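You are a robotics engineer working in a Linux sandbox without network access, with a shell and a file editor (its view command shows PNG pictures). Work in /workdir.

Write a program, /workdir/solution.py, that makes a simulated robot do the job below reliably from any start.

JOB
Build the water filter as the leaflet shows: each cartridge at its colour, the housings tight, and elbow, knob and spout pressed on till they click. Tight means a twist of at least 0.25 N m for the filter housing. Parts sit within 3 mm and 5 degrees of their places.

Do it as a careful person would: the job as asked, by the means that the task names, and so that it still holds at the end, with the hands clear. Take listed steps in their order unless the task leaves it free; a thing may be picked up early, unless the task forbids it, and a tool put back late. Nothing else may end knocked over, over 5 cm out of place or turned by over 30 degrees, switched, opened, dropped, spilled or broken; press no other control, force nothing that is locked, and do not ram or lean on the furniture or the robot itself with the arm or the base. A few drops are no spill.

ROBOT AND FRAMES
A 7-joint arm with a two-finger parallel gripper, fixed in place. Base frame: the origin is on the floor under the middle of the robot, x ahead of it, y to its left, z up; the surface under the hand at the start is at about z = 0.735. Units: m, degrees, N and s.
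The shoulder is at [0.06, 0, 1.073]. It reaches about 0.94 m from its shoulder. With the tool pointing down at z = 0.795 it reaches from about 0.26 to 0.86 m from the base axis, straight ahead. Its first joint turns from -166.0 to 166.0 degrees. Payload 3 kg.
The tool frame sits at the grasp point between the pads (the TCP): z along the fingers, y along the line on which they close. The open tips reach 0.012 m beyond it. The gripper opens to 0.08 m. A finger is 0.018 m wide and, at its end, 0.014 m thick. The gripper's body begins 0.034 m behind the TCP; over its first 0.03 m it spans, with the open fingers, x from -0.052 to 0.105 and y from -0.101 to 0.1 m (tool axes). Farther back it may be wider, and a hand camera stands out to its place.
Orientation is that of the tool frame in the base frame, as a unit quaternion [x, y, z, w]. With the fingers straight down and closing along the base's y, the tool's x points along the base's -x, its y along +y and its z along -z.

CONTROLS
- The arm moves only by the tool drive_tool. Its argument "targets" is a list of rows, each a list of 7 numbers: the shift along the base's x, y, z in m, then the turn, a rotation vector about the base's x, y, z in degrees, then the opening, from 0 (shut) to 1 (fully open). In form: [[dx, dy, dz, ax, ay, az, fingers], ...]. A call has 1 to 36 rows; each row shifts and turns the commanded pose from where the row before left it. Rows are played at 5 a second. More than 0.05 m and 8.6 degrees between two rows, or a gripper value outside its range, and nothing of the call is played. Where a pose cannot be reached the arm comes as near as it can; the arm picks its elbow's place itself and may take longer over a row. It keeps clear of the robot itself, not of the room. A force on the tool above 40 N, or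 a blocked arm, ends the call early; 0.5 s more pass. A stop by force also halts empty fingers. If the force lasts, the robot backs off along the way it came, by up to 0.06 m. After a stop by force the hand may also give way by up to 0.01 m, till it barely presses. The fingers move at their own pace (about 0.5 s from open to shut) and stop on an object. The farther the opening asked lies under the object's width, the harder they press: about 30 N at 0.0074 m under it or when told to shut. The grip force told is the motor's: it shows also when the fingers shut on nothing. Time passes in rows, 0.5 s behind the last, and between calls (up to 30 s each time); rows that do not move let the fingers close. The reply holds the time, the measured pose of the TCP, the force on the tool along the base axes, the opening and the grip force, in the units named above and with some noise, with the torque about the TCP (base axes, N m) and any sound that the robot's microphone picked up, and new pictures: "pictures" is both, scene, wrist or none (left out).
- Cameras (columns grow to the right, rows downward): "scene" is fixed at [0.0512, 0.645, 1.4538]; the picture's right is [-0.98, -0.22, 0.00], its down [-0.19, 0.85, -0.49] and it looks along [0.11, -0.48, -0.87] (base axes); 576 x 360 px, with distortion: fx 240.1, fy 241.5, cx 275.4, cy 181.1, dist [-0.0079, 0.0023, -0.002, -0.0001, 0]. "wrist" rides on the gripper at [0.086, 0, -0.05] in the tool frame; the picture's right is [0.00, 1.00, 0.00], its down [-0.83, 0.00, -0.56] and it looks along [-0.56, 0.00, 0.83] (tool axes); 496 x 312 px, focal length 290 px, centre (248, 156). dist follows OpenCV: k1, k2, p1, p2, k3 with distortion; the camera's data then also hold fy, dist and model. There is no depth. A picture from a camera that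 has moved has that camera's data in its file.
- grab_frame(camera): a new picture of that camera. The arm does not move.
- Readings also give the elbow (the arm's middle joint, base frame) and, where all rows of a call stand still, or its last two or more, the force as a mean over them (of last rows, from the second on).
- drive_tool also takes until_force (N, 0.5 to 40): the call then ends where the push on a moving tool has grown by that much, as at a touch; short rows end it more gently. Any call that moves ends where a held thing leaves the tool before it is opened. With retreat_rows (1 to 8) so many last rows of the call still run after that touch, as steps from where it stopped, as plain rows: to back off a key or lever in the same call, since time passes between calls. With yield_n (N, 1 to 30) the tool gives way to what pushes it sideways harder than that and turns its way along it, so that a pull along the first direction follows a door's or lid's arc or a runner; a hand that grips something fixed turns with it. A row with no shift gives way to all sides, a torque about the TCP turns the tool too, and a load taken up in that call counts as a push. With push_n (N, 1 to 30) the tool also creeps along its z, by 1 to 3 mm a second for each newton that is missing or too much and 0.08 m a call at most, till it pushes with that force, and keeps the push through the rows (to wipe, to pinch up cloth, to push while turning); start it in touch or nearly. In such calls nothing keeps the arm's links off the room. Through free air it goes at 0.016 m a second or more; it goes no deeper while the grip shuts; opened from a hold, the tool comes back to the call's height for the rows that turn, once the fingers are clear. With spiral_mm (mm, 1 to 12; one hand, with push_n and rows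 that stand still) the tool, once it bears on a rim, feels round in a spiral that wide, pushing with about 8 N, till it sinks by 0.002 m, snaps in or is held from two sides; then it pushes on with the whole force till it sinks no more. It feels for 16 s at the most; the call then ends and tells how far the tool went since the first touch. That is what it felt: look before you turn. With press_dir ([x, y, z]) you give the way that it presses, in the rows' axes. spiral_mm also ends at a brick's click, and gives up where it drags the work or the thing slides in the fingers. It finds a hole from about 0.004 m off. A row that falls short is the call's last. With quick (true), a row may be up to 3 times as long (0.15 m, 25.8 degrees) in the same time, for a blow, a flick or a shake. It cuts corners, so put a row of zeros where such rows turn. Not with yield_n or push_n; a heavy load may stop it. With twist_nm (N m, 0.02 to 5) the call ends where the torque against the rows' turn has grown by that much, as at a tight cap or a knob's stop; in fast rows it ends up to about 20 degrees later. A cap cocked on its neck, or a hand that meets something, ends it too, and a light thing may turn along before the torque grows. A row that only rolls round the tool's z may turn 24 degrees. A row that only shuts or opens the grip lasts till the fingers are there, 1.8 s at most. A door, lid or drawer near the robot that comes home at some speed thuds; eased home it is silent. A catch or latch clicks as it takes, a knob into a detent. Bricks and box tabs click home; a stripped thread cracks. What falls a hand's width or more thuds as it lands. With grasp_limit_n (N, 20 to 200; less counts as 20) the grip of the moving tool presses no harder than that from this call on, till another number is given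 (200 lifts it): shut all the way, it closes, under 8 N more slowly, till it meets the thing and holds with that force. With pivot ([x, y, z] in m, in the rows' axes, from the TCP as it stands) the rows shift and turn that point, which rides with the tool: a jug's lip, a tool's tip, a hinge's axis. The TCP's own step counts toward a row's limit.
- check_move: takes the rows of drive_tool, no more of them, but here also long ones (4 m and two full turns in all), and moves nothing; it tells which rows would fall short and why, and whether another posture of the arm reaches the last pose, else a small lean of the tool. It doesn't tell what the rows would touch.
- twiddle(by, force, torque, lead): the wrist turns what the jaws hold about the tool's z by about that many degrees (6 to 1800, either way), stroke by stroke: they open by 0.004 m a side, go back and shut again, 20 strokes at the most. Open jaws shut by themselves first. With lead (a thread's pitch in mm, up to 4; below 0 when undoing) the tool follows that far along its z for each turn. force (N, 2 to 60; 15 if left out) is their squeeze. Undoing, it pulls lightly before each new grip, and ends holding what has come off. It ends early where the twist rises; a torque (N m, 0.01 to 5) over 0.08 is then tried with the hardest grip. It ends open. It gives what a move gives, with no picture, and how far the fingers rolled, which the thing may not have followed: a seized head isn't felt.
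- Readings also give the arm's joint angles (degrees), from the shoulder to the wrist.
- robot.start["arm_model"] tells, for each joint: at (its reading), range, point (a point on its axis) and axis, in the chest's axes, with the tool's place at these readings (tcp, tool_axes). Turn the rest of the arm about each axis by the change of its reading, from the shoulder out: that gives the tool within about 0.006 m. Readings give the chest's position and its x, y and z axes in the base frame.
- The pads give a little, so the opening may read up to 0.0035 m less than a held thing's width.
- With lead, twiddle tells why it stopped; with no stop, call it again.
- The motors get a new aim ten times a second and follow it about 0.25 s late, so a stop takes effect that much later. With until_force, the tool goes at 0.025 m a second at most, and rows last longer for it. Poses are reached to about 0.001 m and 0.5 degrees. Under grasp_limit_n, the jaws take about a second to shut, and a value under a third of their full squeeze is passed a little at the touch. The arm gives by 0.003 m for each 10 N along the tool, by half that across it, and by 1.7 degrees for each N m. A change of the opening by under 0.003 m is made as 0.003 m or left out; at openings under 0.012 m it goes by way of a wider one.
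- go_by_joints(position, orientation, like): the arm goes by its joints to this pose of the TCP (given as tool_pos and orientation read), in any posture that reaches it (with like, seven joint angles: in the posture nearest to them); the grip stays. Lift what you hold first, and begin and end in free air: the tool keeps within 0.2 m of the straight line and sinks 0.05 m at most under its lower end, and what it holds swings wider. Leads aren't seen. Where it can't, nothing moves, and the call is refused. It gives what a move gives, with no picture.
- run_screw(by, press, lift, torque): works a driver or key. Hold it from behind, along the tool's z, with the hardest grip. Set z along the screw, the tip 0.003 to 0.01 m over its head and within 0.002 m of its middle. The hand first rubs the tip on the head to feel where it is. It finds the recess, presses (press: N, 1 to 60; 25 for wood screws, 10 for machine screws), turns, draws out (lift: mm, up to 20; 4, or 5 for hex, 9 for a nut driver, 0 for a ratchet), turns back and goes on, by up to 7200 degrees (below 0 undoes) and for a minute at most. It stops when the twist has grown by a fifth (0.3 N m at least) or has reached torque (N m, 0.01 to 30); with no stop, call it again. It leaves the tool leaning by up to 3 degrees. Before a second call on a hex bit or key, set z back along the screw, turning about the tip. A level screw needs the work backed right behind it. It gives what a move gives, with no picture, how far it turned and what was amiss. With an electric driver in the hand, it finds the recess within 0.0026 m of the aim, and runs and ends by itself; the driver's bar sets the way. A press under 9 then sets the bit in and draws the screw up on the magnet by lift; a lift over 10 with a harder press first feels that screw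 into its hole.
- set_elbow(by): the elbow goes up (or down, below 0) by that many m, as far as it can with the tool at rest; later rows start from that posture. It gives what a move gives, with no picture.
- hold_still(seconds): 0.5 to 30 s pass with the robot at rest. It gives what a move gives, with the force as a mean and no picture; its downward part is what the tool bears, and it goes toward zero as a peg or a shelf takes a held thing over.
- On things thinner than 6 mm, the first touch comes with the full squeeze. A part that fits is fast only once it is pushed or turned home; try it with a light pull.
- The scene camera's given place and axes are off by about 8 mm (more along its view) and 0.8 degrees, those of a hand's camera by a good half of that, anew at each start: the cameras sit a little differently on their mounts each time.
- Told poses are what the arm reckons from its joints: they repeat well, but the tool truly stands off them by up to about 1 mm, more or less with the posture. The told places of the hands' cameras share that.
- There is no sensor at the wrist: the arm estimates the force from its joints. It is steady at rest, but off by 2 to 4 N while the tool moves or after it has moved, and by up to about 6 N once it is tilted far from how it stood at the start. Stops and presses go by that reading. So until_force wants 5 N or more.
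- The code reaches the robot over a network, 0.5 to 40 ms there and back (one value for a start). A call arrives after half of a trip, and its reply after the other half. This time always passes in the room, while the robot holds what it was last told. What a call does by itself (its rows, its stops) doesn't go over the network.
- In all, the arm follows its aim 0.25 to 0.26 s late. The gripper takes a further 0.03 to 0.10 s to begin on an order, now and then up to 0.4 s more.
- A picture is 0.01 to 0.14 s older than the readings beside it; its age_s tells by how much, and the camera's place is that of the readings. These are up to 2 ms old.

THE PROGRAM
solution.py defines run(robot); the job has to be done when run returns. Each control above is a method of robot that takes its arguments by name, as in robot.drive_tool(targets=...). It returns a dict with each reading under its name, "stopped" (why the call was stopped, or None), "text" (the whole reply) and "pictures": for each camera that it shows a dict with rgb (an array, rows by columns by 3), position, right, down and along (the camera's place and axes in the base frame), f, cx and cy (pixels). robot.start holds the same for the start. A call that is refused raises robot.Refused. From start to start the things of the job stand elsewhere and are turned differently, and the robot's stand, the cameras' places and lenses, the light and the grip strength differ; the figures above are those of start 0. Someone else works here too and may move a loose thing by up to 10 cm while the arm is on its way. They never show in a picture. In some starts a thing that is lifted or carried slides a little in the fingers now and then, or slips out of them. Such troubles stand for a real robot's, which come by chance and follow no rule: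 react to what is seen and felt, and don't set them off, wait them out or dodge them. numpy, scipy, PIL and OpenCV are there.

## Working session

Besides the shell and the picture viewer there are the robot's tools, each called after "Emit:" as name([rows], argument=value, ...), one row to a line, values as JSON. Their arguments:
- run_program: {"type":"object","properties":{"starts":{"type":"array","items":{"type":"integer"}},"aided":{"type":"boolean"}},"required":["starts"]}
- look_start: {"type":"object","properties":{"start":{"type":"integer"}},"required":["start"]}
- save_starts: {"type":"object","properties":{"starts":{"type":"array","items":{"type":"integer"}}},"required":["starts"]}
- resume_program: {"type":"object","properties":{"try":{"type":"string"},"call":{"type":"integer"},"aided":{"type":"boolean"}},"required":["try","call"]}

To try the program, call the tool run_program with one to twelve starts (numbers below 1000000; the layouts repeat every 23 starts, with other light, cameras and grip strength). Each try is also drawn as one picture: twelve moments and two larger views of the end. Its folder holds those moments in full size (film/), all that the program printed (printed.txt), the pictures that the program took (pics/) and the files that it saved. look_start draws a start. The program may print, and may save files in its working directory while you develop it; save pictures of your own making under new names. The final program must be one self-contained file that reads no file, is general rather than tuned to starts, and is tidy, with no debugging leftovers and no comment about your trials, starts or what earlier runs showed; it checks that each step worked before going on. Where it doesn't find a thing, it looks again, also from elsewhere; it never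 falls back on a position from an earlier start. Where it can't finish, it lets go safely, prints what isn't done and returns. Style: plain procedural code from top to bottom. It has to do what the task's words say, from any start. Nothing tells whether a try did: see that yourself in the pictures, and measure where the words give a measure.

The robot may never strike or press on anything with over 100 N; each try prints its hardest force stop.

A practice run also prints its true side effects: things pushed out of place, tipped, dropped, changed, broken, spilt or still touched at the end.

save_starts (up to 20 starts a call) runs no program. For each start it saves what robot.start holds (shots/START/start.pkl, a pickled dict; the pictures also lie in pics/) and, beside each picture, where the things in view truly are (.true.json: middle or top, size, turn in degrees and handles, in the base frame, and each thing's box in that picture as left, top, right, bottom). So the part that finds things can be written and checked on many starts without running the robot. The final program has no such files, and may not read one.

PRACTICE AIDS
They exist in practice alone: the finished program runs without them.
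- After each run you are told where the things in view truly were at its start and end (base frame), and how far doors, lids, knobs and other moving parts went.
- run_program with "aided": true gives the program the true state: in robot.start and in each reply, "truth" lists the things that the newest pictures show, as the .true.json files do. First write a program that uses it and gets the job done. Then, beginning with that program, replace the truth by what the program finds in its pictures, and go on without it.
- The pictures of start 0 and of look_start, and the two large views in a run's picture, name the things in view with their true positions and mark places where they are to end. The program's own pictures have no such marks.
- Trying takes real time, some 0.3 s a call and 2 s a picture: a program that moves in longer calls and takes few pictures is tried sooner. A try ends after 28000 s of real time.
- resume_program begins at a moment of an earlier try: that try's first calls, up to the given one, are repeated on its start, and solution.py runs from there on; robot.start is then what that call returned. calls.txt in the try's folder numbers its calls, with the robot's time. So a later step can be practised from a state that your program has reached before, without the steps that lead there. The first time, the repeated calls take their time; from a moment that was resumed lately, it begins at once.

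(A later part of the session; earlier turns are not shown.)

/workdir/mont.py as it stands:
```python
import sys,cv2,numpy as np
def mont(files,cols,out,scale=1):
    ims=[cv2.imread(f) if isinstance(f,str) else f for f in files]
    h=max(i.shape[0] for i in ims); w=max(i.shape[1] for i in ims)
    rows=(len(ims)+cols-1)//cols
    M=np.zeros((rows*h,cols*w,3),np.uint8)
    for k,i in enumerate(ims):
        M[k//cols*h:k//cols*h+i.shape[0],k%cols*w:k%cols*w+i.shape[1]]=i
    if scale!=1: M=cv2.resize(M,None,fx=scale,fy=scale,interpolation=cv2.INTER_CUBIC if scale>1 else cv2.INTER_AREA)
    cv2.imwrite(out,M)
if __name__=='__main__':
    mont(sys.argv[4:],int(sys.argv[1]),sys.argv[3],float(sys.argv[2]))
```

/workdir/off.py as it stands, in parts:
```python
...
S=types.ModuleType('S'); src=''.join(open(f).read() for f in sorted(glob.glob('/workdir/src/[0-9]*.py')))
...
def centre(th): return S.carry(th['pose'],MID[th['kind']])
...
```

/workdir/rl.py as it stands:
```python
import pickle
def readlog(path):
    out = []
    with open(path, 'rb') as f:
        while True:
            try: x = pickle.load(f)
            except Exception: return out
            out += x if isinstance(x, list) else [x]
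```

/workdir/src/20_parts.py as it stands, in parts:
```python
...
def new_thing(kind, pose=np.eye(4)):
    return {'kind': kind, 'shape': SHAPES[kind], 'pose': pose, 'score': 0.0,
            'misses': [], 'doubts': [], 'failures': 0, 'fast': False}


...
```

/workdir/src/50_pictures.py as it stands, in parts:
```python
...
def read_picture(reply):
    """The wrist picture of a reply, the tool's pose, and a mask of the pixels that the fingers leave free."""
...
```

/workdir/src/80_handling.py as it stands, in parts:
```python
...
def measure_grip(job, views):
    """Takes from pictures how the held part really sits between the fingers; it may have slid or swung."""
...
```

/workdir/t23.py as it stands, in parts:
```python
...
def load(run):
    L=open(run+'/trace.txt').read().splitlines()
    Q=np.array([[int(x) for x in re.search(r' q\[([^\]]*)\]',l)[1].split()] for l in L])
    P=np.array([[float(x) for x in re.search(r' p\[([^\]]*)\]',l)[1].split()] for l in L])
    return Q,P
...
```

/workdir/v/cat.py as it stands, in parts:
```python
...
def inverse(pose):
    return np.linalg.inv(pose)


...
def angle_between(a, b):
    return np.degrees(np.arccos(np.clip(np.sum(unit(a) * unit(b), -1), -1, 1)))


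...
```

```bash
cd /workdir && cat see.py; sed -n '657,720p' runs/041_start115/trace.txt | cut -c1-220
```

```text
# see.py RUN cols scale idx...  (pictures by log index, rotated so fingers are on top)
import sys,pickle,cv2,numpy as np
from mont import mont
from rl import readlog
L=readlog('runs/'+sys.argv[1]+'/log.pkl'); ims=[]
for k in map(int,sys.argv[4:]):
    im=np.ascontiguousarray(np.asarray(L[k]['pictures']['wrist']['rgb'])[:,:,::-1]); cv2.putText(im,f"{k} c{L[k]['call']}",(5,15),0,.5,(0,0,255),1); ims.append(im)
mont(ims,int(sys.argv[2]),'v/a.png',float(sys.argv[3]))
657 1r d[0. 0. 0.] a[0. 0. 0.] o48 {'pictures': 'wrist'} -> p[ 856.1  301.8 1018.5] q[  19   51    4   56  -13   51 -158] f[-0.1, -1.3, -1.6] w48.6 g0.0  
658 1r d[0. 0. 0.] a[0. 0. 0.] o32  -> p[ 856.1  301.8 1018.5] q[  19   51    4   56  -13   51 -158] f[0.1, -1.4, -1.6] w31.7 g0.0  
659 26r d[-14.  -29.4 -58.1] a[  57.4   31.3 -124.1] o32  -> p[842.3 272.2 960.8] q[ 22  51  -7  64  21  49 -42] f[0.4, -0.6, -2.1] w31.7 g0.2  
660 1r d[0. 0. 0.] a[0. 0. 0.] o32 {'pictures': 'wrist'} -> p[842.4 272.4 960.7] q[ 22  51  -7  63  21  49 -42] f[0.6, -0.4, -2.4] w31.7 g0.1  
661 11r d[ -0.4   0.3 -40.8] a[-0.1  0.1 -0. ] o32 {'until_force': 7.0} -> p[841.9 272.6 919.7] q[ 21  54  -6  64  22  45 -44] f[-0.3, -0.3, -0.9] w31.7 g0.1  
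662 1r d[0. 0. 0.] a[0. 0. 0.] o11  -> p[841.9 272.6 919.6] q[ 21  54  -6  64  22  45 -44] f[-0.3, -0.1, -0.9] w10.6 g0.1  
663 1r d[0. 0. 0.] a[0. 0. 0.] o0  -> p[841.8 272.6 919.7] q[ 21  54  -6  64  22  46 -44] f[-0.4, -0.1, -0.9] w9.1 g42.1  
664 5r d[-2.3 -2.7 31.8] a[0. 0. 0.] o0 {'until_force': 9} -> p[839.8 269.4 951.8] q[ 23  51  -8  65  23  48 -44] f[0.1, 0.7, -2.9] w9.1 g42.0  
665 9r d[-85.6 107.4  36.6] a[-4.7  4.3 -4.1] o0  -> p[753.7 377.9 988.8] q[ 36  42 -12  73  16  52 -25] f[0.1, 0.0, -1.4] w9.1 g42.0  
666 1r d[0. 0. 0.] a[0. 0. 0.] o0 {'pictures': 'wrist'} -> p[753.8 377.7 988.5] q[ 36  42 -12  73  16  52 -25] f[0.1, -0.1, -1.8] w9.1 g41.6  
667 3r d[  0.2  -0.6 -10.4] a[ 0.  -0.2 -0.1] o0 {'until_force': 7.0} -> p[754.  376.7 978.4] q[ 36  42 -12  74  16  50 -25] f[-0.1, 0.3, -2.1] w9.1 g41.2  
668 1r d[0. 0. 0.] a[0. 0. 0.] o0 {'pictures': 'wrist'} -> p[753.8 376.7 977.9] q[ 36  42 -12  74  16  50 -25] f[-0.1, 0.5, -2.0] w9.1 g41.9  
669 1r d[-0.2  0.1  0.2] a[ 0.2  0.2 -0.2] o0  -> p[754.1 376.5 977.3] q[ 36  43 -12  74  16  51 -25] f[0.1, 0.4, -2.1] w9.1 g41.6  
670 30r d[ -0.1   0.2 -58.5] a[ 0.1 -0.1  0.1] o0 {'until_force': 7.0} -> p[754.1 376.8 961.3] q[ 36  44 -11  74  16  49 -25] f[0.0, -0.6, -0.2] w9.1 g41.6 stopped in row 12: the force on the tool changed by as much as w
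671 2r d[ 0.   0.  15.4] a[0. 0. 0.] o0  -> p[753.9 377.1 976.2] q[ 36  43 -12  74  16  51 -24] f[0.4, -0.3, -2.5] w9.1 g42.1  
672 1r d[0.9 1.  0. ] a[ 0.1 -0.1  0.2] o0  -> p[755.4 378.2 977. ] q[ 36  43 -11  74  16  50 -25] f[1.0, -0.1, -2.1] w9.1 g42.4  
673 29r d[ -0.3  -0.1 -57.2] a[-0.   0.1 -0. ] o0 {'until_force': 7.0} -> p[755.1 378.1 961.3] q[ 36  44 -11  74  16  49 -25] f[1.6, -0.1, 0.1] w9.1 g41.8 stopped in row 12: the force on the tool changed by as much as wa
674 2r d[ 0.   0.  15.2] a[0. 0. 0.] o0  -> p[755.  378.  976.3] q[ 36  43 -11  74  15  50 -25] f[-0.2, -0.3, -2.4] w9.1 g42.0  
675 1r d[-2.2 -2.   0.1] a[ 0.   0.1 -0. ] o0  -> p[752.8 376.6 976.4] q[ 36  42 -11  75  15  50 -25] f[0.1, -0.4, -1.3] w9.1 g42.0  
676 29r d[ -0.   -0.2 -57. ] a[ 0.   0.1 -0. ] o0 {'until_force': 7.0} -> p[753.3 376.  961.5] q[ 35  43 -11  75  16  48 -25] f[-0.7, 0.9, -0.1] w9.1 g42.2 stopped in row 11: the force on the tool changed by as much as w
677 2r d[ 0.   0.  14.9] a[0. 0. 0.] o0  -> p[752.2 376.3 976.3] q[ 36  42 -11  75  15  50 -25] f[0.3, -0.2, -1.7] w9.1 g41.9  
678 1r d[0.2 1.8 0.1] a[ 0.   0.1 -0.1] o0  -> p[752.9 377.1 975.9] q[ 36  42 -11  75  15  50 -25] f[0.0, 0.1, -1.8] w9.1 g41.4  
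679 29r d[ -0.    0.4 -56.8] a[ 0.  0. -0.] o0 {'until_force': 7.0} -> p[753.  377.4 961.3] q[ 35  43 -10  75  15  48 -25] f[-0.7, -1.0, 0.0] w9.1 g42.1 stopped in row 11: the force on the tool changed by as much as was 
680 2r d[ 0.   0.  15.1] a[0. 0. 0.] o0  -> p[752.8 377.8 976.6] q[ 35  42 -10  74  15  50 -24] f[-0.6, -0.4, -2.5] w9.1 g41.4  
681 1r d[ 1.9 -1.8  0. ] a[ 0.   0.1 -0. ] o0  -> p[754.7 376.2 976.4] q[ 35  43 -10  74  15  50 -25] f[-0.3, 0.4, -2.4] w9.1 g41.8  
682 29r d[  0.   -0.1 -57. ] a[-0.  0. -0.] o0 {'until_force': 7.0} -> p[754.3 376.3 961.6] q[ 35  43 -10  75  15  48 -25] f[-0.2, -0.7, 0.7] w9.1 g42.0 stopped in row 11: the force on the tool changed by as much as was 
683 2r d[ 0.   0.  14.8] a[0. 0. 0.] o0  -> p[754.5 376.  976.3] q[ 35  42 -10  74  14  50 -25] f[1.1, -0.1, -2.1] w9.1 g42.0  
684 1r d[1.1 2.9 0.1] a[-0.   0.1 -0.1] o0  -> p[755.3 379.5 975.7] q[ 35  43 -10  73  15  51 -24] f[0.5, 0.2, -1.6] w9.1 g42.1  
685 29r d[  0.2  -0.2 -56.7] a[-0.  -0.2 -0.1] o0 {'until_force': 7.0} -> p[756.  378.8 961.8] q[ 34  44 -10  73  15  50 -25] f[-0.2, -0.6, 0.2] w9.3 g42.0 stopped in row 11: the force on the tool changed by as much as w
686 2r d[ 0.   0.  14.8] a[0. 0. 0.] o0  -> p[755.6 378.7 975.9] q[ 34  43 -10  73  14  51 -24] f[0.5, -0.1, -2.4] w9.3 g42.1  
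687 1r d[-3.8 -3.9  0.2] a[-0.1 -0.2 -0.1] o0  -> p[751.5 375.1 976.3] q[ 35  42 -10  76  14  49 -24] f[0.6, -0.2, -1.7] w9.3 g42.2  
688 29r d[  0.1  -0.  -56.9] a[-0.   0.   0.2] o0 {'until_force': 7.0} -> p[751.7 374.9 961.7] q[ 35  42  -9  76  14  48 -24] f[-0.5, -0.1, 0.1] w9.3 g41.9 stopped in row 11: the force on the tool changed by as much as w
689 2r d[ 0.   0.  14.6] a[0. 0. 0.] o0  -> p[752.2 374.7 975.3] q[ 35  42 -10  76  14  49 -24] f[0.7, 0.2, -1.5] w9.3 g42.2  
690 1r d[1.7 4.4 0.6] a[-0.1  0.1  0.2] o0  -> p[753.6 379.1 976.6] q[ 34  42  -9  74  14  50 -24] f[-0.1, -0.1, -1.6] w9.3 g41.4  
691 29r d[ -0.    0.1 -57. ] a[-0.1  0.1 -0. ] o0 {'until_force': 7.0} -> p[753.5 378.9 961.9] q[ 34  43  -9  75  14  48 -24] f[-0.5, 0.0, 0.5] w9.4 g42.2 stopped in row 11: the force on the tool changed by as much as wa
692 2r d[ 0.   0.  14.4] a[0. 0. 0.] o0  -> p[753.6 379.6 976.3] q[ 34  42  -9  74  14  50 -24] f[0.1, -0.9, -1.5] w9.4 g42.4  
693 1r d[ 0.4 -4.7  0.2] a[-0.2  0.1 -0.1] o0  -> p[754.6 374.5 976.1] q[ 34  42  -9  74  14  50 -24] f[-0.2, -0.1, -0.9] w9.4 g42.2  
694 29r d[ -0.3   0.1 -56.8] a[ 0.1 -0.  -0. ] o0 {'until_force': 7.0} -> p[754.3 374.5 944.1] q[ 34  44  -8  76  14  47 -25] f[-0.8, -0.3, 0.5] w9.4 g42.4 stopped in row 20: the force on the tool changed by as much as w
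695 16r d[ -0.1   0.  -15.6] a[ 0. -0. -0.] o0 {'until_force': 22} -> p[754.5 374.2 944.2] q[ 34  44  -8  76  14  46 -25] f[0.6, -0.7, 0.7] w9.4 g41.6 stopped in row 16: the force on the tool changed by as much as was as
696 16r d[ -0.1   0.  -15.6] a[ 0. -0. -0.] o0 {'until_force': 30} -> p[754.6 374.2 944.1] q[ 34  44  -8  76  14  46 -25] f[-4.4, -4.3, 24.1] w9.4 g42.5  
697 16r d[ -0.6   0.5 -15.6] a[-0.2  0.5  0. ] o0 {'until_force': 36} -> p[756.9 375.2 944.4] q[ 33  45  -8  76  13  46 -24] f[-1.6, -1.1, 3.7] w9.4 g41.7 stopped in row 14: the force on the tool passed its limit at 42 N
698 3r d[ 0.  0. 25.] a[0. 0. 0.] o0 {'until_force': 15} -> p[756.8 374.7 968.5] q[ 33  43  -8  75  13  48 -24] f[0.0, -0.1, -2.6] w9.4 g42.5  
699 2r d[-3.1  2.  19.5] a[-0.2  0.6  0.2] o0  -> p[754.3 376.9 986.9] q[ 34  42  -8  74  12  51 -23] f[0.4, -0.5, -3.1] w9.4 g41.9  
700 1r d[0. 0. 0.] a[0. 0. 0.] o0 {'pictures': 'wrist'} -> p[754.2 377.1 987.1] q[ 34  42  -8  74  12  51 -23] f[0.4, -0.6, -2.8] w9.4 g41.4  
701 2r d[-0.4  0.1 -8.8] a[0.1 0.1 0.1] o0 {'until_force': 7.0} -> p[753.2 377.6 978. ] q[ 34  42  -8  74  12  50 -23] f[-1.3, -0.4, -2.1] w9.4 g42.2  
702 1r d[0. 0. 0.] a[0. 0. 0.] o0 {'pictures': 'wrist'} -> p[753.3 377.5 978.2] q[ 34  42  -8  74  12  50 -23] f[-1.2, -0.6, -1.9] w9.4 g41.6  
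703 1r d[ 0.2 -0.1  0.2] a[ 0.3  0.1 -0. ] o0  -> p[753.6 377.1 978.3] q[ 33  42  -7  74  13  50 -24] f[-1.0, 0.3, -2.2] w9.4 g41.6  
704 30r d[  0.1  -0.  -58.9] a[-0.1 -0.1 -0.2] o0 {'until_force': 7.0} -> p[754.1 376.7 944.9] q[ 33  44  -7  76  13  47 -24] f[0.9, -0.1, -0.7] w9.4 g41.8 stopped in row 21: the force on the tool changed by as much as w
705 17r d[  0.   -0.  -16.4] a[-0.  -0.  -0.1] o0 {'until_force': 22} -> p[754.2 376.1 945. ] q[ 33  44  -7  76  13  46 -24] f[0.8, -0.6, -0.5] w9.4 g42.1 stopped in row 17: the force on the tool changed by as much as wa
706 17r d[  0.   -0.  -16.4] a[-0.  -0.  -0.1] o0 {'until_force': 30} -> p[754.3 376.1 945. ] q[ 32  44  -7  76  13  46 -24] f[-3.2, -3.8, 24.6] w9.4 g41.6  
707 17r d[ -0.6   1.  -16.5] a[-0.5  0.4  0.2] o0 {'until_force': 36} -> p[756.9 377.2 945.2] q[ 32  45  -6  75  12  46 -24] f[-1.2, -2.1, 4.6] w9.4 g42.4 stopped in row 12: the force on the tool passed its limit at 40 N
708 3r d[ 0.  0. 25.] a[0. 0. 0.] o0 {'until_force': 15} -> p[756.9 377.4 968.4] q[ 32  43  -6  75  12  48 -24] f[-0.7, -0.4, -1.3] w9.4 g42.2  
709 2r d[-3.2 -0.2 19. ] a[-0.3  0.6 -0.1] o0  -> p[753.7 376.9 987.5] q[ 32  42  -7  74  12  51 -23] f[0.2, -0.5, -0.9] w9.4 g41.9  
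710 1r d[0. 0. 0.] a[0. 0. 0.] o0 {'pictures': 'wrist'} -> p[753.7 376.9 987.3] q[ 32  42  -7  74  12  51 -23] f[0.0, -0.5, -0.8] w9.4 g42.3  
711 2r d[ 0.   0.1 -9.2] a[-0.1 -0.  -0. ] o0 {'until_force': 7.0} -> p[753.8 377.1 978. ] q[ 32  42  -6  74  12  50 -23] f[1.0, -0.3, -0.7] w9.4 g41.9  
712 1r d[0. 0. 0.] a[0. 0. 0.] o0 {'pictures': 'wrist'} -> p[753.8 377.2 978.2] q[ 32  42  -6  74  12  50 -23] f[0.9, -0.2, -0.6] w9.4 g42.2  
713 1r d[0. 0. 8.] a[0. 0. 0.] o0  -> p[753.7 377.2 986. ] q[ 32  42  -6  74  12  51 -23] f[0.5, -0.4, -1.3] w9.4 g41.7  
714 1r d[-0.1  0.   0. ] a[-0.1 -0.1 -0.2] o0  -> p[753.8 377.5 986.2] q[ 32  42  -7  74  12  51 -22] f[0.7, -0.4, -1.4] w9.4 g42.0  
715 30r d[ -0.   -0.1 -59. ] a[-0.  -0.1  0.1] o0 {'until_force': 7.0} -> p[753.9 377.7 945.6] q[ 32  44  -6  76  12  46 -23] f[1.2, -1.4, 0.8] w9.4 g42.3 stopped in row 24: the force on the tool changed by as much as wa
716 10r d[-0.  -0.  -9.4] a[-0. -0.  0.] o0 {'until_force': 22} -> p[753.9 377.2 945.5] q[ 32  44  -6  76  12  46 -23] f[-1.7, -2.9, 13.2] w9.4 g42.0  
717 10r d[-0.2 -0.  -9.3] a[-0.1  0.   0.3] o0 {'until_force': 30} -> p[754.2 377.2 945.5] q[ 32  44  -6  76  12  46 -23] f[-4.3, -3.7, 25.0] w9.4 g41.9  
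718 10r d[-0.5 -0.  -9.3] a[-0.1  0.5 -0.2] o0 {'until_force': 36} -> p[754.4 377.4 945.4] q[ 32  44  -6  76  12  45 -23] f[-5.1, -4.9, 36.2] w9.4 g42.5  
719 3r d[ 0.  0. 25.] a[0. 0. 0.] o0 {'until_force': 15} -> p[753.4 377.8 945.3] q[ 32  44  -6  76  11  46 -23] f[1.9, -0.2, 1.9] w9.4 g42.1  
720 7r d[ 90.5 -79.6  29.6] a[ -0.1   0.1 -21.1] o0  -> p[842.7 298.6 972.9] q[ 26  57 -11  49  12  60  -7] f[-0.4, 0.5, -1.1] w9.4 g42.1  
```

```bash
cd /workdir && cat t31.py; python3 - <<'EOF'
from rl import readlog
for r,cs in (('041_start115',(660,668,702,712,765)),('041_start113',(784,790,792,794))):
    L=readlog(f'runs/{r}/log.pkl'); print(r,[(k,l['call']) for k,l in enumerate(L) if 655<l['call']<800][:40] if r.endswith('5') else [(k,l['call']) for k,l in enumerate(L) if 780<l['call']<890])
EOF
```

```text
from t14 import *
import types
C=pickle.load(open('v/heldspouts.pkl','rb')); S._held_err=lambda *a:''
for c in C:
    V=[S.read_picture(dict(l,gripper_width=l['width'])) for l in c['logs']]; tool=V[-1]['tool']
    th=S.new_thing('spout',tool@c['grip']); job=dict(mount=c['mount'],things=[],held=th,grip=c['grip'],balance=np.ones(3,np.float32),warmth=0.8)
    e=centre(th)-np.array(c['truth']['centre'])*1000; S.print=lambda *a:out.append(a); out=[]
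    S.measure_grip(job,V)
    print(c['run'][5:],c['call'],round(S.angle_between(tool[:3,2],-S.UP)),'err',e.round(1),'->',(centre(th)-np.array(c['truth']['centre'])*1000).round(1),out[0][1],out[0][3])
041_start115 [(171, 657), (172, 660), (173, 666), (174, 668), (175, 700), (176, 702), (177, 710), (178, 712), (179, 722), (180, 724), (181, 730), (182, 732), (183, 734), (184, 736), (185, 738), (186, 741), (187, 744), (188, 746), (189, 748), (190, 750), (191, 752), (192, 754), (193, 757), (194, 763), (195, 765), (196, 767), (197, 769), (198, 771), (199, 773), (200, 775), (201, 777), (202, 779), (203, 781), (204, 787), (205, 789), (206, 791), (207, 793), (208, 795), (209, 797)]
041_start113 [(207, 781), (208, 784), (209, 790), (210, 792), (211, 801), (212, 803), (213, 812), (214, 814), (215, 823), (216, 825), (217, 831), (218, 833), (219, 835), (220, 837), (221, 839), (222, 842), (223, 844), (224, 846), (225, 848), (226, 851), (227, 857), (228, 859), (229, 866), (230, 868), (231, 870), (232, 873), (233, 879), (234, 881), (235, 888)]
```

```bash
cd /workdir && python3 see.py 041_start115 3 1 173 174 176 195 200 && cp v/a.png v/b.png && python3 see.py 041_start113 3 1 209 210 212 214 228 234 && python3 -c "
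import cv2,numpy as np
a=cv2.imread('v/a.png');b=cv2.imread('v/b.png');cv2.imwrite('v/c.png',np.vstack([b,a]))"
```

```text
(no output)
```

View /workdir/v/c.png

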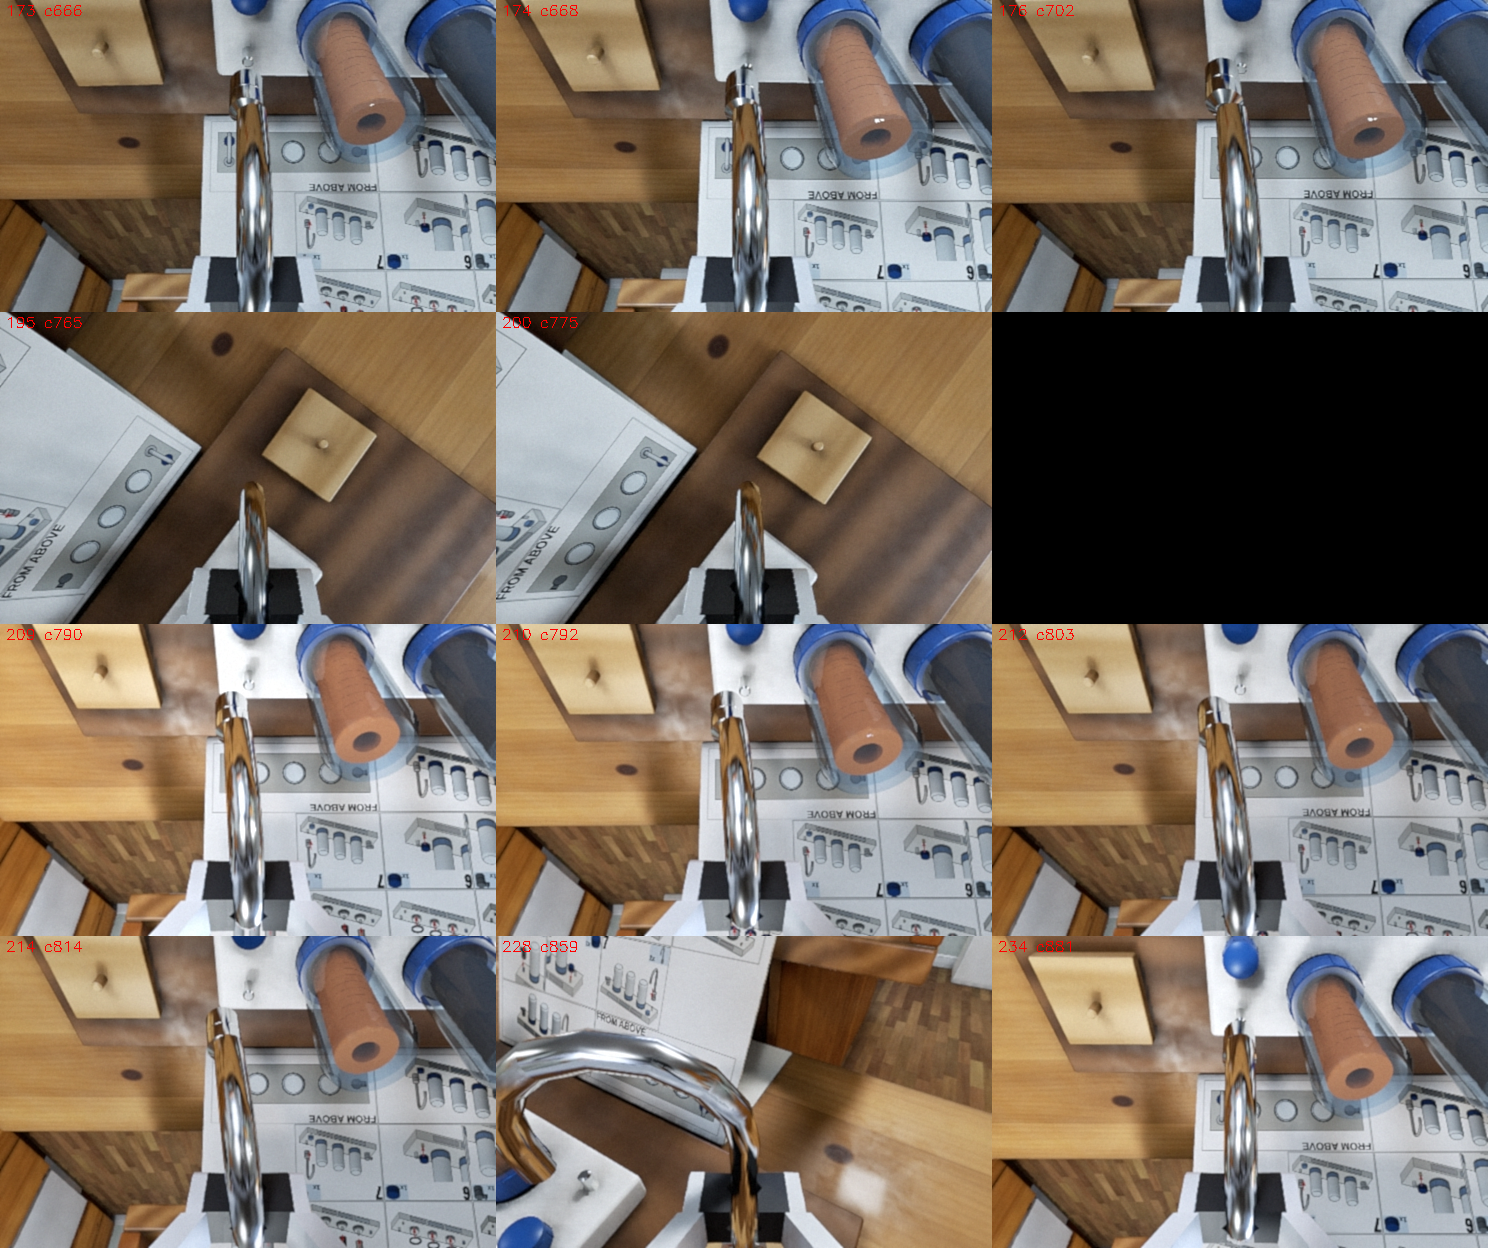

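```bash
cd /workdir && cat t30.py t14.py; ls runs | cut -c1-3 | uniq -c | tr '\n' ' '; ls runs/*/held.pkl | wc -l
```

```text
# spout held: merit against pure sink
from t14 import *
import re
cases=[]
for run in sorted(glob.glob('runs/03[458]_*')):
    if not os.path.exists(run+'/held.pkl'): continue
    H=[h for h in pickle.load(open(run+'/held.pkl','rb')) if h['kind']=='spout']
    if not H: continue
    L=readlog(run+'/log.pkl'); txt=open(run+'/out.txt').read()
    M=re.findall(r"measure_grip \[.*?\] gain \S+ \[(.*?)\] \[(.*?)\]",txt); allH=pickle.load(open(run+'/held.pkl','rb'))
    calls=sorted(int(f.split('job')[-1][:-4]) for f in glob.glob(f'{run}/job*.pkl'))
    for k,h in enumerate(allH):
        if h['kind']!='spout': continue
        job=pickle.load(open(f"{run}/job{max(c for c in calls if c<=h['call'])}.pkl",'rb'))
        logs=L[h['pic']-h['n']+1:h['pic']+1]; T=[t for t in logs[-1]['truth'] if t['name']=='spout']
        if T: cases.append(dict(run=run,call=h['call'],grip=h['grip'],mount=job['mount'],logs=logs,truth=T[0]))
pickle.dump(cases,open('v/heldspouts.pkl','wb')); print(len(cases))
from off import *
import sys
def jobat(run,call):
    run='/workdir/runs/'+run
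    job=pickle.load(open(f'{run}/job{call}.pkl','rb'))
    for t in job['things']:
        old=t['shape']; t.setdefault('doubts',[]); t['shape']=S.SHAPES[t['kind']]+[dict({'rounding':0},**p) for p in old[len(S.SHAPES[t['kind']]):]]
    L=[]
    with open(job.get('source',run)+'/log.pkl','rb') as f:
        for _ in range(12): L.append(pickle.load(f))
    job['survey']=[S.read_picture(dict(l,gripper_width=l['width'])) for l in L]
    return job
def tell(plan):
    if not plan: return 'NONE'
    g=S.inverse(plan['pose'])@plan['tool']
    return 'ROUGH '*plan['rough']+f"w{plan['width']:.0f} cost {plan['cost']:.1f} rel {S.angle_between(g[:3,2],-S.UP):.0f} at {g[:3,3].round()} pick tilt {S.angle_between(plan['tool'][:3,2],-S.UP):.0f} "+('direct' if plan['direct'] else f"stop {plan['goal'][:3,3].round()} lean {S.angle_between(plan['goal'][:3,2],S.UP):.0f}")
TASK={k:(k,x,y) for st in S.STEPS for k,x,y in st}
if __name__=='__main__':
    job=jobat('034_start20',1050); part=S.first_of(job,'knob')
    for t in job['things']: print(t['kind'],S.middle_of(t).round(),t['pose'][2,2].round(2))
    print(S.heading(job['base']['pose'][:3,0]))
    solids=S.in_the_way(job,part); g=S.grips_for('knob'); seat=job['base']['pose']@S.seat_of(TASK['knob'])
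    pick=S.efforts(S.alike_poses('knob',part['pose'])[:,None]@g['pose'],g['width'],solids,40)
    place=S.efforts(S.alike_poses('knob',seat)[:,None]@g['pose'][g['final']],g['width'][g['final']],solids,20)
    print(pick.min(0)[g['final']]); print(place.min(0))
    tools=(S.alike_poses('knob',seat)[:,None]@g['pose'][g['final']]).reshape(-1,4,4)
    print('strain ok',(S.strain(tools)<.95).sum(),len(tools))
    for th in job['things']:
        if th is not part:
            c=np.min([S.clearance(S.raised(tools,d),S.obstacles(dict(job,things=[th])),S.BODY_POINTS) for d in (0,35,75)],0)
            print(th['kind'],((c>3.5)&(S.strain(tools)<.95)).sum())
      1 002       1 004       1 005       1 006       1 007       1 008       1 009       1 010       1 011       1 012       1 013       1 014       2 015      11 016       1 017       1 018       1 019       1 020       1 021       4 022       2 023       2 024       2 025       2 026       1 027       1 028       8 029       1 030      12 031      12 032      12 033      12 034      12 035       1 036       1 037      12 038      12 039      12 040      12 041 107
```

```bash
cd /workdir && cat off.py && sed -i "s/runs\/03\[458\]_\*/runs\/0[34]*_*/; s/cases.append(dict(run=run,/cases.append(dict(balance=job['balance'],warmth=job['warmth'],base=job['base'],run=run,/" t30.py && timeout 570 python3 t30.py
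```

```text
from rl import readlog
import glob,pickle,os,types,numpy as np,cv2,time
np.set_printoptions(precision=2,suppress=True,linewidth=200)
S=types.ModuleType('S'); src=''.join(open(f).read() for f in sorted(glob.glob('/workdir/src/[0-9]*.py')))
open('/workdir/v/cat.py','w').write(src); exec(compile(src,'/workdir/v/cat.py','exec'),S.__dict__)
SURV=sorted(glob.glob('/workdir/runs/01[56]_*'),key=lambda r:int(r.split('start')[1]))
def load(run):
    L=readlog(run+'/log.pkl')
    V=[]
    for l in L:
        v=S.read_picture(dict(l,gripper_width=l['width'])); v['log']=l; V.append(v)
    return V
def truths(V):
    T={}
    for v in V:
        for t in v['log']['truth']: T[(t['name'],tuple(t['centre']) if 'housing' in t['name'] else 0)]=t
    return list(T.values())
def job_of(run,V):
    f=run+'/mount.npy'; job={}
    if os.path.exists(f): job['mount']=np.load(f)
    else: S.calibrate(job,V[:12])
    return job

KIND={'filter base':'base','housing seal':'seal','sediment cartridge':'sediment','carbon cartridge':'carbon','mineral cartridge':'mineral','filter housing':'housing','spout':'spout','tap knob':'knob','inlet elbow':'elbow','seal rest':'rest','walnut pastry board':'board','spout stand':'stand'}
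MID={'base':(0,0,36),'seal':(0,0,3),'sediment':(0,0,49),'carbon':(0,0,49),'mineral':(0,0,49),'housing':(0,0,61),'spout':(0,-31,85.5),'knob':(0,0,9.5),'elbow':(-5.5,0,16),'rest':(0,0,6),'board':(0,0,-6),'stand':(0,0,15)}
def true_thing(t):
    k=KIND[t['name']]; R=S.turn(z=t['yaw'])@(S.turn(y=t['tilt']) if k!='spout' else S.turn(x=t['tilt']))
    return S.new_thing(k,S.shift(*np.array(t['centre'])*1000)@R@S.shift(*-np.array(MID[k])))
def true_things(V): return [true_thing(t) for t in truths(V) if t['name'] in KIND]
def centre(th): return S.carry(th['pose'],MID[th['kind']])
def overlay(job,v,things,zoom=2,crop=None):
    im=cv2.resize((v['rgb'][:,:,::-1]*255).astype(np.uint8),None,fx=zoom,fy=zoom,interpolation=cv2.INTER_CUBIC); cam=S.camera_of(job,v)
    for th in things:
        P,_=S.visible_outline(th,S.solids_of([o for o in job['things'] if o is not th and o['kind']!='board']),v,cam)
        for q in (S.project(v,cam,P)+.5)*zoom-.5: cv2.circle(im,tuple(np.round(q*8).astype(int)),7,(0,255,0),-1,cv2.LINE_AA,3)
    if crop:
        c=S.project(v,cam,centre(things[0]))*zoom; im=cv2.getRectSubPix(im,(crop,crop),tuple(c))
    return cv2.rotate(im,cv2.ROTATE_180)
from mont import mont
101
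```

```bash
cd /workdir && cat > t31.py <<'EOF'
from t14 import *
C=pickle.load(open('v/heldspouts.pkl','rb')); S._held_err=lambda *a:''
def case(c):
    V=[S.read_picture(dict(l,gripper_width=l['width'])) for l in c['logs']]; tool=V[-1]['tool']
    th=S.new_thing('spout',tool@c['grip']); job=dict(mount=c['mount'],things=[],held=th,grip=c['grip'],balance=c['balance'],warmth=c['warmth'])
    return job,V,th
def err(c,th): return (centre(th)-np.array(c['truth']['centre'])*1000)@th['pose'][:3,:3]
if __name__=='__main__':
  for k,c in enumerate(C):
    job,V,th=case(c); e=err(c,th); S.print=lambda *a:out.append(a); out=[]
    g=S.inverse(c['grip'])
    S.measure_grip(job,V)
    print(k,c['run'][5:].replace('start',''),c['call'],'at',g[:3,3].round().astype(int),'rel',round(np.degrees(np.arctan2(g[1,2],-g[2,2]))),'cam y',int((g@S.CAMERA_MOUNT)[1,3]),'err',e.round(1),'->',err(c,th).round(1),round(S.angle_between(th['pose'][:3,2],S.UP)),'/',c['truth']['tilt'],out[-1][1])
EOF
timeout 570 python3 t31.py
```

```text
0 030_10 657 at [  0 -35 166] rel 10 cam y -127 err [ 0.3  0.2 -3.1] -> [ 0.6  0.3 -2.8] 0 / 1 [0.67 0.8 ]
1 030_10 673 at [  0 -36 165] rel 9 cam y -128 err [ 1.   4.  -3.9] -> [ 1.4  4.5 -3.8] 1 / 2 [0.72 0.75]
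2 030_10 691 at [  0 -36 165] rel 9 cam y -128 err [ 2.4  5.2 -2.9] -> [ 2.1  5.4 -2.9] 0 / 2 [0.69 0.56]
3 030_10 705 at [  0 -36 167] rel 9 cam y -128 err [ 1.8  6.9 -5.3] -> [  2.    7.1 -20.2] 0 / 3 [0.45 0.34]
4 032_11 855 at [  0 -35 165] rel 20 cam y -132 err [-0.1 -0.1  0.4] -> [0.1 0.6 0.3] 0 / 0 [0.78 0.8 ]
5 032_12 656 at [  0 -35 165] rel 10 cam y -128 err [ 0.3 -0.6 -0.4] -> [ 0.6  0.2 -0.5] 1 / 1 [0.88 0.84]
6 032_13 663 at [  0 -34 165] rel 20 cam y -132 err [0.2 1.8 1.4] -> [0.4 2.6 1.1] 0 / 0 [0.87 0.84]
7 032_15 662 at [  0 -34 165] rel 15 cam y -130 err [-1.6  1.6 -1.2] -> [-0.8  2.2 -1.1] 0 / 1 [0.83 0.84]
8 032_18 646 at [  0 -23 163] rel 0 cam y 63 err [-0.1  0.4  0.4] -> [-0.3  0.1  0.2] 0 / 0 [0.69 0.69]
9 032_2 601 at [  0 -35 165] rel 15 cam y -131 err [-0.8  0.5  0.6] -> [-0.9  0.9  0.3] 0 / 0 [0.72 0.76]
10 032_20 911 at [  0 -35 165] rel 10 cam y -128 err [ 0.7  0.4 -2. ] -> [ 1.2  0.1 -2.1] 0 / 0 [0.84 0.79]
11 032_22 707 at [  0 -35 165] rel 10 cam y -128 err [-0.2  0.2 -0.5] -> [-0.   0.3 -0.4] 0 / 0 [0.76 0.74]
12 032_8 654 at [  0 -36 165] rel 10 cam y -129 err [1.6 0.3 1. ] -> [1.7 1.  0.8] 0 / 0 [0.71 0.83]
13 033_1 675 at [  0 -36 164] rel 10 cam y -129 err [ 0.9 -1.1  0.1] -> [ 0.8 -0.5 -0.1] 0 / 0 [0.81 0.84]
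14 033_10 987 at [  0 -36 165] rel 10 cam y -128 err [ 0.5 -0.2 -0.3] -> [ 0.8  0.6 -0.2] 1 / 0 [0.75 0.7 ]
15 033_14 613 at [  0 -35 165] rel 20 cam y -132 err [-0.1  1.8 -0.4] -> [-0.2  1.8 -0.4] 0 / 0 [0.74 0.83]
16 033_16 637 at [  0 -35 165] rel 15 cam y -130 err [ 1.1  0.7 -0.5] -> [ 1.5  1.1 -0.5] 0 / 0 [0.83 0.81]
17 033_17 627 at [  0 -36 165] rel 10 cam y -128 err [-0.3  0.5  0.2] -> [-0.4  0.9  0. ] 0 / 0 [0.87 0.89]
18 033_19 778 at [  0 -35 165] rel 25 cam y -134 err [-0.6  1.3 11.3] -> [-0.2  0.9  2.4] 1 / 0 [0.76 0.69]
19 033_21 665 at [  0 -35 165] rel 10 cam y -128 err [ 1.3 -2.7 -1.1] -> [ 1.2 -2.  -1.6] 0 / 1 [0.72 0.75]
20 033_3 648 at [  0 -35 165] rel 10 cam y -128 err [0.6 0.2 0.9] -> [0.5 0.9 0.5] 0 / 0 [0.81 0.8 ]
21 033_4 663 at [  0 -35 164] rel 10 cam y -128 err [-0.5 -0.3 -0.3] -> [-0.2  0.3 -0.5] 1 / 1 [0.78 0.78]
22 033_9 660 at [  0 -34 165] rel 10 cam y -127 err [-0.4 -0.   0. ] -> [-0.2  0.8 -0.1] 1 / 1 [0.79 0.84]
23 034_10 868 at [  0 -35 165] rel 10 cam y -128 err [ 0.4 -0.   0.6] -> [0.6 0.8 0.5] 0 / 0 [0.72 0.73]
24 034_18 1721 at [  0 -24 163] rel 0 cam y -109 err [-0.1 -0.4  1. ] -> [-0.2  0.3  0.5] 0 / 0 [0.79 0.9 ]
25 034_22 1132 at [ 5  2 65] rel -90 cam y 18 err [-0.5  0.9 -0.2] -> [-1.4  0.6 -0.3] 0 / 0 [0.62 0.51]
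26 034_6 814 at [  0 -35 165] rel 20 cam y -133 err [-1.7 -0.1  1.4] -> [-1.2  0.6  0.9] 0 / 1 [0.78 0.69]
27 034_7 946 at [ -6   0 102] rel 0 cam y 0 err [-0.4 -0.   1. ] -> [ 2.6 -0.1 -1.4] 1 / 2 [0.27 0.62]
28 035_23 755 at [-9  0 88] rel 0 cam y 0 err [ 0.7 -0.2 -0.7] -> [ 1.1 -0.2 -0. ] 1 / 0 [0.84 0.85]
29 035_23 776 at [  0 -35 165] rel 15 cam y -130 err [-0.3  0.  -0.4] -> [-0.4  0.8 -0.5] 0 / 0 [0.84 0.84]
30 035_25 824 at [ 10 -47 163] rel 152 cam y 33 err [-0.1  1.1 -0.4] -> [ 0.2  1.  -0.5] 93 / 95 [0.35 0.5 ]
31 035_25 861 at [ 9  0 88] rel 0 cam y 0 err [-1.   0.4  0.4] -> [-1.5  0.4  0.4] 0 / 0 [0.69 0.69]
32 035_25 883 at [  0 -34 165] rel 15 cam y -130 err [0.7 0.  0.1] -> [ 0.4  0.3 -0.3] 0 / 0 [0.76 0.75]
33 035_26 789 at [ 6  0 56] rel 0 cam y 0 err [-0.   0.2  0. ] -> [-0.9  0.2 -0.1] 0 / 0 [0.8  0.77]
34 035_27 877 at [ 10   0 111] rel 0 cam y 0 err [-0.4  0.4  0.2] -> [-1.2  0.5 -3.6] 1 / 1 [0.44 0.66]
35 035_28 767 at [ 9  3 16] rel -90 cam y 20 err [0.4 0.5 0.5] -> [0.3 0.4 0.4] 93 / 93 [0.23 0.31]
36 035_28 789 at [ 9  0 63] rel 0 cam y 0 err [-0.7  0.2  0.2] -> [-0.3  0.2  0.7] 0 / 0 [0.85 0.89]
37 035_28 811 at [  0 -36 165] rel 10 cam y -129 err [-0.9 -0.9 -2.1] -> [-0.2  0.2 -2. ] 1 / 1 [0.82 0.8 ]
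38 035_34 1203 at [-10   0 111] rel 0 cam y 0 err [ 0.7 -0.4 -0.4] -> [ 1.3 -0.6 -0.4] 0 / 0 [0.64 0.69]
39 035_34 1224 at [  0 -35 164] rel 20 cam y -133 err [-0.   0.2 -0.4] -> [-0.   0.8 -0.5] 0 / 0 [0.85 0.86]
40 035_41 985 at [-4  0 85] rel -52 cam y 92 err [ 0.7  7.5 -0.6] -> [  1.6 -28.3 -12.7] 67 / 61 [0.16 0.52]
41 035_41 992 at [-5 36 97] rel -53 cam y 127 err [  1.9 -27.8 -13.3] -> [  2.  -28.  -13.7] 0 / 7 [0.61 0.51]
42 035_43 1018 at [ 10 -47 163] rel 165 cam y 33 err [ 0.9  1.1 -1.5] -> [ 1.   0.7 -1.6] 94 / 94 [0.61 0.67]
43 035_43 1055 at [ 7  0 62] rel 0 cam y 0 err [0.9 0.3 1.6] -> [0.2 0.3 1.7] 1 / 2 [0.85 0.85]
44 035_43 1082 at [  0 -35 165] rel 15 cam y -131 err [-0.3 -0.  -2.9] -> [ 0.2  1.1 -2.8] 1 / 1 [0.83 0.83]
45 035_44 761 at [  0 -24 163] rel -35 cam y 75 err [-3.5  6.   0.9] -> [-3.3  5.9 -8.5] 0 / 5 [0.38 0.74]
46 035_44 765 at [ -1 -34 174] rel 31 cam y 12 err [ -4.8 -63.  -45.6] -> [ -4.8 -62.3 -50.9] 1 / 62 [0.46 0.53]
47 035_44 800 at [  0 -36 165] rel -10 cam y -111 err [-1.5  1.1  0.9] -> [-1.3  1.5  0.9] 0 / 0 [0.8  0.81]
48 038_46 660 at [  0 -35 166] rel 15 cam y -131 err [ 0.6 -0.7  1.1] -> [0.7 0.  0.6] 0 / 0 [0.67 0.77]
49 038_48 625 at [  0 -34 164] rel 20 cam y -132 err [-0.3  1.2 -0.6] -> [-0.6  2.  -0.8] 0 / 0 [0.86 0.85]
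50 038_49 644 at [  0 -35 165] rel 10 cam y -128 err [1.  0.8 0.4] -> [ 0.7  1.4 -0.1] 0 / 0 [0.72 0.76]
51 038_52 645 at [  0 -35 164] rel 15 cam y -130 err [-0.2  2.2 13.2] -> [-0.2  1.6  1.9] 1 / 0 [0.76 0.61]
52 038_52 688 at [  0 -35 164] rel 14 cam y -131 err [-0.   0.1 13. ] -> [0.1 1.7 1.7] 1 / 2 [0.8  0.63]
53 038_52 731 at [  0 -36 164] rel 14 cam y -131 err [ 0.2 -0.5 13.6] -> [0.2 1.3 4.9] 1 / 2 [0.76 0.66]
54 038_52 774 at [  0 -36 164] rel 13 cam y -131 err [ 1.2  2.3 11.4] -> [0.3 3.4 5.9] 1 / 1 [0.58 0.61]
55 038_52 814 at [  0 -35 166] rel 20 cam y -132 err [ 0.1  2.  -0.2] -> [ 0.1  2.1 -0.4] 0 / 0 [0.85 0.82]
56 038_54 598 at [  0 -35 165] rel 10 cam y -128 err [ 0.8  0.6 -0.4] -> [ 0.8  1.4 -0.4] 0 / 0 [0.79 0.8 ]
57 038_55 688 at [  0 -35 166] rel 15 cam y -130 err [0.2 0.8 0.5] -> [-0.1  0.6  0.2] 0 / 0 [0.83 0.82]
58 038_56 682 at [  0 -35 166] rel 10 cam y -128 err [ 1.7  2.9 13. ] -> [1.9 3.3 0.2] 0 / 1 [0.74 0.62]
59 038_56 732 at [ 10   0 105] rel 1 cam y 0 err [ 1.7 -0.1  0.4] -> [ 1.9 -0.1  0.1] 1 / 0 [0.51 0.53]
60 038_56 754 at [  0 -35 165] rel 10 cam y -128 err [ 1.1 -0.6 -0.9] -> [ 1.4  0.7 -1. ] 1 / 1 [0.78 0.7 ]
61 038_57 661 at [  0 -35 165] rel 20 cam y -133 err [-0.6 -0.1  1.2] -> [-0.3  0.1  0.9] 0 / 1 [0.83 0.83]
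62 038_58 683 at [  0 -35 165] rel 10 cam y -128 err [0.2 0.1 0.3] -> [0.3 0.7 0.2] 0 / 1 [0.88 0.86]
63 038_59 708 at [  0 -35 165] rel 20 cam y -132 err [-0.3  0.5  0.5] -> [-0.1  1.1  0.1] 0 / 0 [0.85 0.86]
64 038_61 758 at [  0 -35 164] rel 15 cam y -131 err [ 1.5 -0.2 -0.2] -> [ 1.4 -0.2 -0.4] 0 / 0 [0.75 0.74]
65 039_60 622 at [  0 -34 161] rel 25 cam y -132 err [ 0.6 -0.5  0.1] -> [ 0.7  0.3 -0.2] 0 / 0 [0.86 0.83]
66 039_62 694 at [  0 -34 162] rel 20 cam y -131 err [0.4 0.2 1.6] -> [-0.1  0.6  1.1] 0 / 1 [0.81 0.81]
67 039_63 625 at [  0 -34 162] rel 10 cam y -127 err [-0.4  0.5  0.2] -> [-0.7  0.9  0.1] 0 / 0 [0.83 0.86]
68 039_64 681 at [  0 -23 159] rel 0 cam y -108 err [0.1 0.3 0.6] -> [ 0.1  1.3 -0. ] 0 / 0 [0.84 0.9 ]
69 039_65 836 at [  0 -34 162] rel 25 cam y -133 err [-1.4 -0.4  0.6] -> [-0.6  0.5  0.4] 1 / 1 [0.8  0.61]
70 039_66 677 at [  0 -35 162] rel 15 cam y -130 err [ 0.6 -0.  -0.2] -> [-0.1  0.6 -0.4] 0 / 0 [0.85 0.85]
71 039_67 669 at [  0 -34 163] rel 15 cam y -129 err [0.5 1.1 0.5] -> [0.8 0.9 0.2] 0 / 0 [0.81 0.78]
72 039_68 662 at [  0 -35 161] rel 10 cam y -128 err [0.7 0.1 0.9] -> [0.2 0.1 0.7] 0 / 0 [0.8 0.8]
73 039_70 680 at [  0 -34 162] rel 20 cam y -132 err [-0.7  1.   0. ] -> [-0.4  1.3 -0.2] 1 / 0 [0.79 0.79]
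74 039_73 816 at [  0 -34 161] rel 20 cam y -131 err [ 0.1 -0.5 -0.1] -> [-0.  -0.1 -0.3] 0 / 0 [0.84 0.8 ]
75 039_74 725 at [  0 -35 162] rel 15 cam y -130 err [-1.4 -0.1 -0.8] -> [-0.5  0.6 -1.1] 1 / 1 [0.82 0.86]
76 039_75 644 at [  0 -34 162] rel 20 cam y -131 err [-0.4 -0.5  0.4] -> [ 0.1 -0.3  0.5] 0 / 0 [0.89 0.9 ]
77 041_112 642 at [  0 -34 162] rel 15 cam y -130 err [0.2 0.6 0.1] -> [ 0.6  1.  -0.1] 0 / 0 [0.75 0.79]
78 041_113 792 at [  0 -34 163] rel 15 cam y -130 err [-6.4  1.3 -1.7] -> [-6.4  2.  -7.2] 1 / 5 [0.43 0.7 ]
79 041_113 803 at [  0 -34 168] rel 15 cam y -130 err [-10.2   1.6 -10.4] -> [-10.1   1.  -16.4] 0 / 7 [0.2  0.41]
80 041_113 814 at [  0 -34 174] rel 15 cam y -130 err [ -9.9   1.3 -16.8] -> [ -9.8   1.  -30.1] 0 / 7 [0.3  0.34]
81 041_113 825 at [  0 -34 188] rel 15 cam y -130 err [-10.    1.  -30.6] -> [ -9.9   1.  -39.5] 0 / 7 [0.21 0.29]
82 041_113 859 at [ 12   0 107] rel 0 cam y 0 err [0.1 0.5 1. ] -> [-0.3  0.6  0.9] 0 / 1 [0.6 0.5]
83 041_113 881 at [  0 -34 162] rel 10 cam y -127 err [-0.4  0.4  0.1] -> [-0.   0.8 -0.1] 0 / 1 [0.82 0.83]
84 041_114 712 at [  0 -34 163] rel 10 cam y -127 err [ 0.3 -1.  -0.3] -> [ 0.4 -0.1 -0.2] 0 / 0 [0.8  0.76]
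85 041_115 668 at [  0 -34 162] rel 15 cam y -130 err [-1.8  0.7  0.5] -> [-1.5  1.   0.2] 0 / 1 [0.53 0.69]
86 041_115 702 at [  0 -34 162] rel 15 cam y -130 err [-6.9  5.4 -1.5] -> [-6.6  5.2 -1.5] 0 / 6 [0.33 0.53]
87 041_115 712 at [  0 -34 162] rel 15 cam y -130 err [-5.9  7.7 -1.5] -> [-5.9  7.6 -9.2] 0 / 7 [0.31 0.67]
88 041_115 724 at [  0 -34 170] rel 15 cam y -130 err [-5.9  7.2 -9.3] -> [-5.9  7.4 -9.5] 0 / 7 [0.28 0.59]
89 041_115 765 at [  0 -37 163] rel -35 cam y -78 err [1.2 1.5 0.2] -> [1.  2.6 0.4] 0 / 0 [0.84 0.87]
90 041_115 775 at [  0 -37 163] rel -35 cam y -78 err [1.1 2.4 1.3] -> [1.  2.4 1.2] 0 / 0 [0.86 0.86]
91 041_115 826 at [  0 -25 159] rel -25 cam y 73 err [-1.3  2.5  1.3] -> [-1.5  2.4  1.3] 0 / 1 [0.44 0.79]
92 041_115 836 at [  0 -25 159] rel -25 cam y 73 err [-0.9  2.4  2.1] -> [ -0.9   2.5 -22.5] 0 / 1 [0.52 0.54]
93 041_116 679 at [  0 -34 163] rel 15 cam y -130 err [-0.8  0.9 -0.4] -> [-0.7  1.4 -0.5] 0 / 0 [0.83 0.88]
94 041_117 636 at [  0 -35 162] rel 15 cam y -130 err [-1.6  1.2  0.8] -> [-1.   1.4  0.4] 0 / 1 [0.9 0.9]
95 041_118 846 at [  0 -34 162] rel 10 cam y -127 err [0.1 0.6 0.3] -> [ 0.4  1.2 -0.1] 0 / 0 [0.85 0.85]
96 041_119 685 at [  0 -35 162] rel 15 cam y -131 err [0.2 0.9 0.9] -> [0.4 0.9 0.7] 0 / 0 [0.73 0.69]
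97 041_120 682 at [  0 -34 163] rel 15 cam y -129 err [-0.3  0.8 -1. ] -> [-0.5  1.8 -1.3] 0 / 0 [0.74 0.72]
98 041_121 672 at [  0 -34 162] rel 15 cam y -129 err [-0.7 -0.1  0.7] -> [-0.2  0.5  0.5] 0 / 0 [0.78 0.82]
99 041_122 676 at [  0 -35 161] rel 10 cam y -127 err [-0.5  0.5  0.8] -> [-0.3  0.2  1.1] 0 / 0 [0.89 0.83]
100 041_123 748 at [  0 -35 162] rel 10 cam y -128 err [0.5 2.2 1.5] -> [0.2 2.1 1.4] 0 / 0 [0.83 0.79]
```

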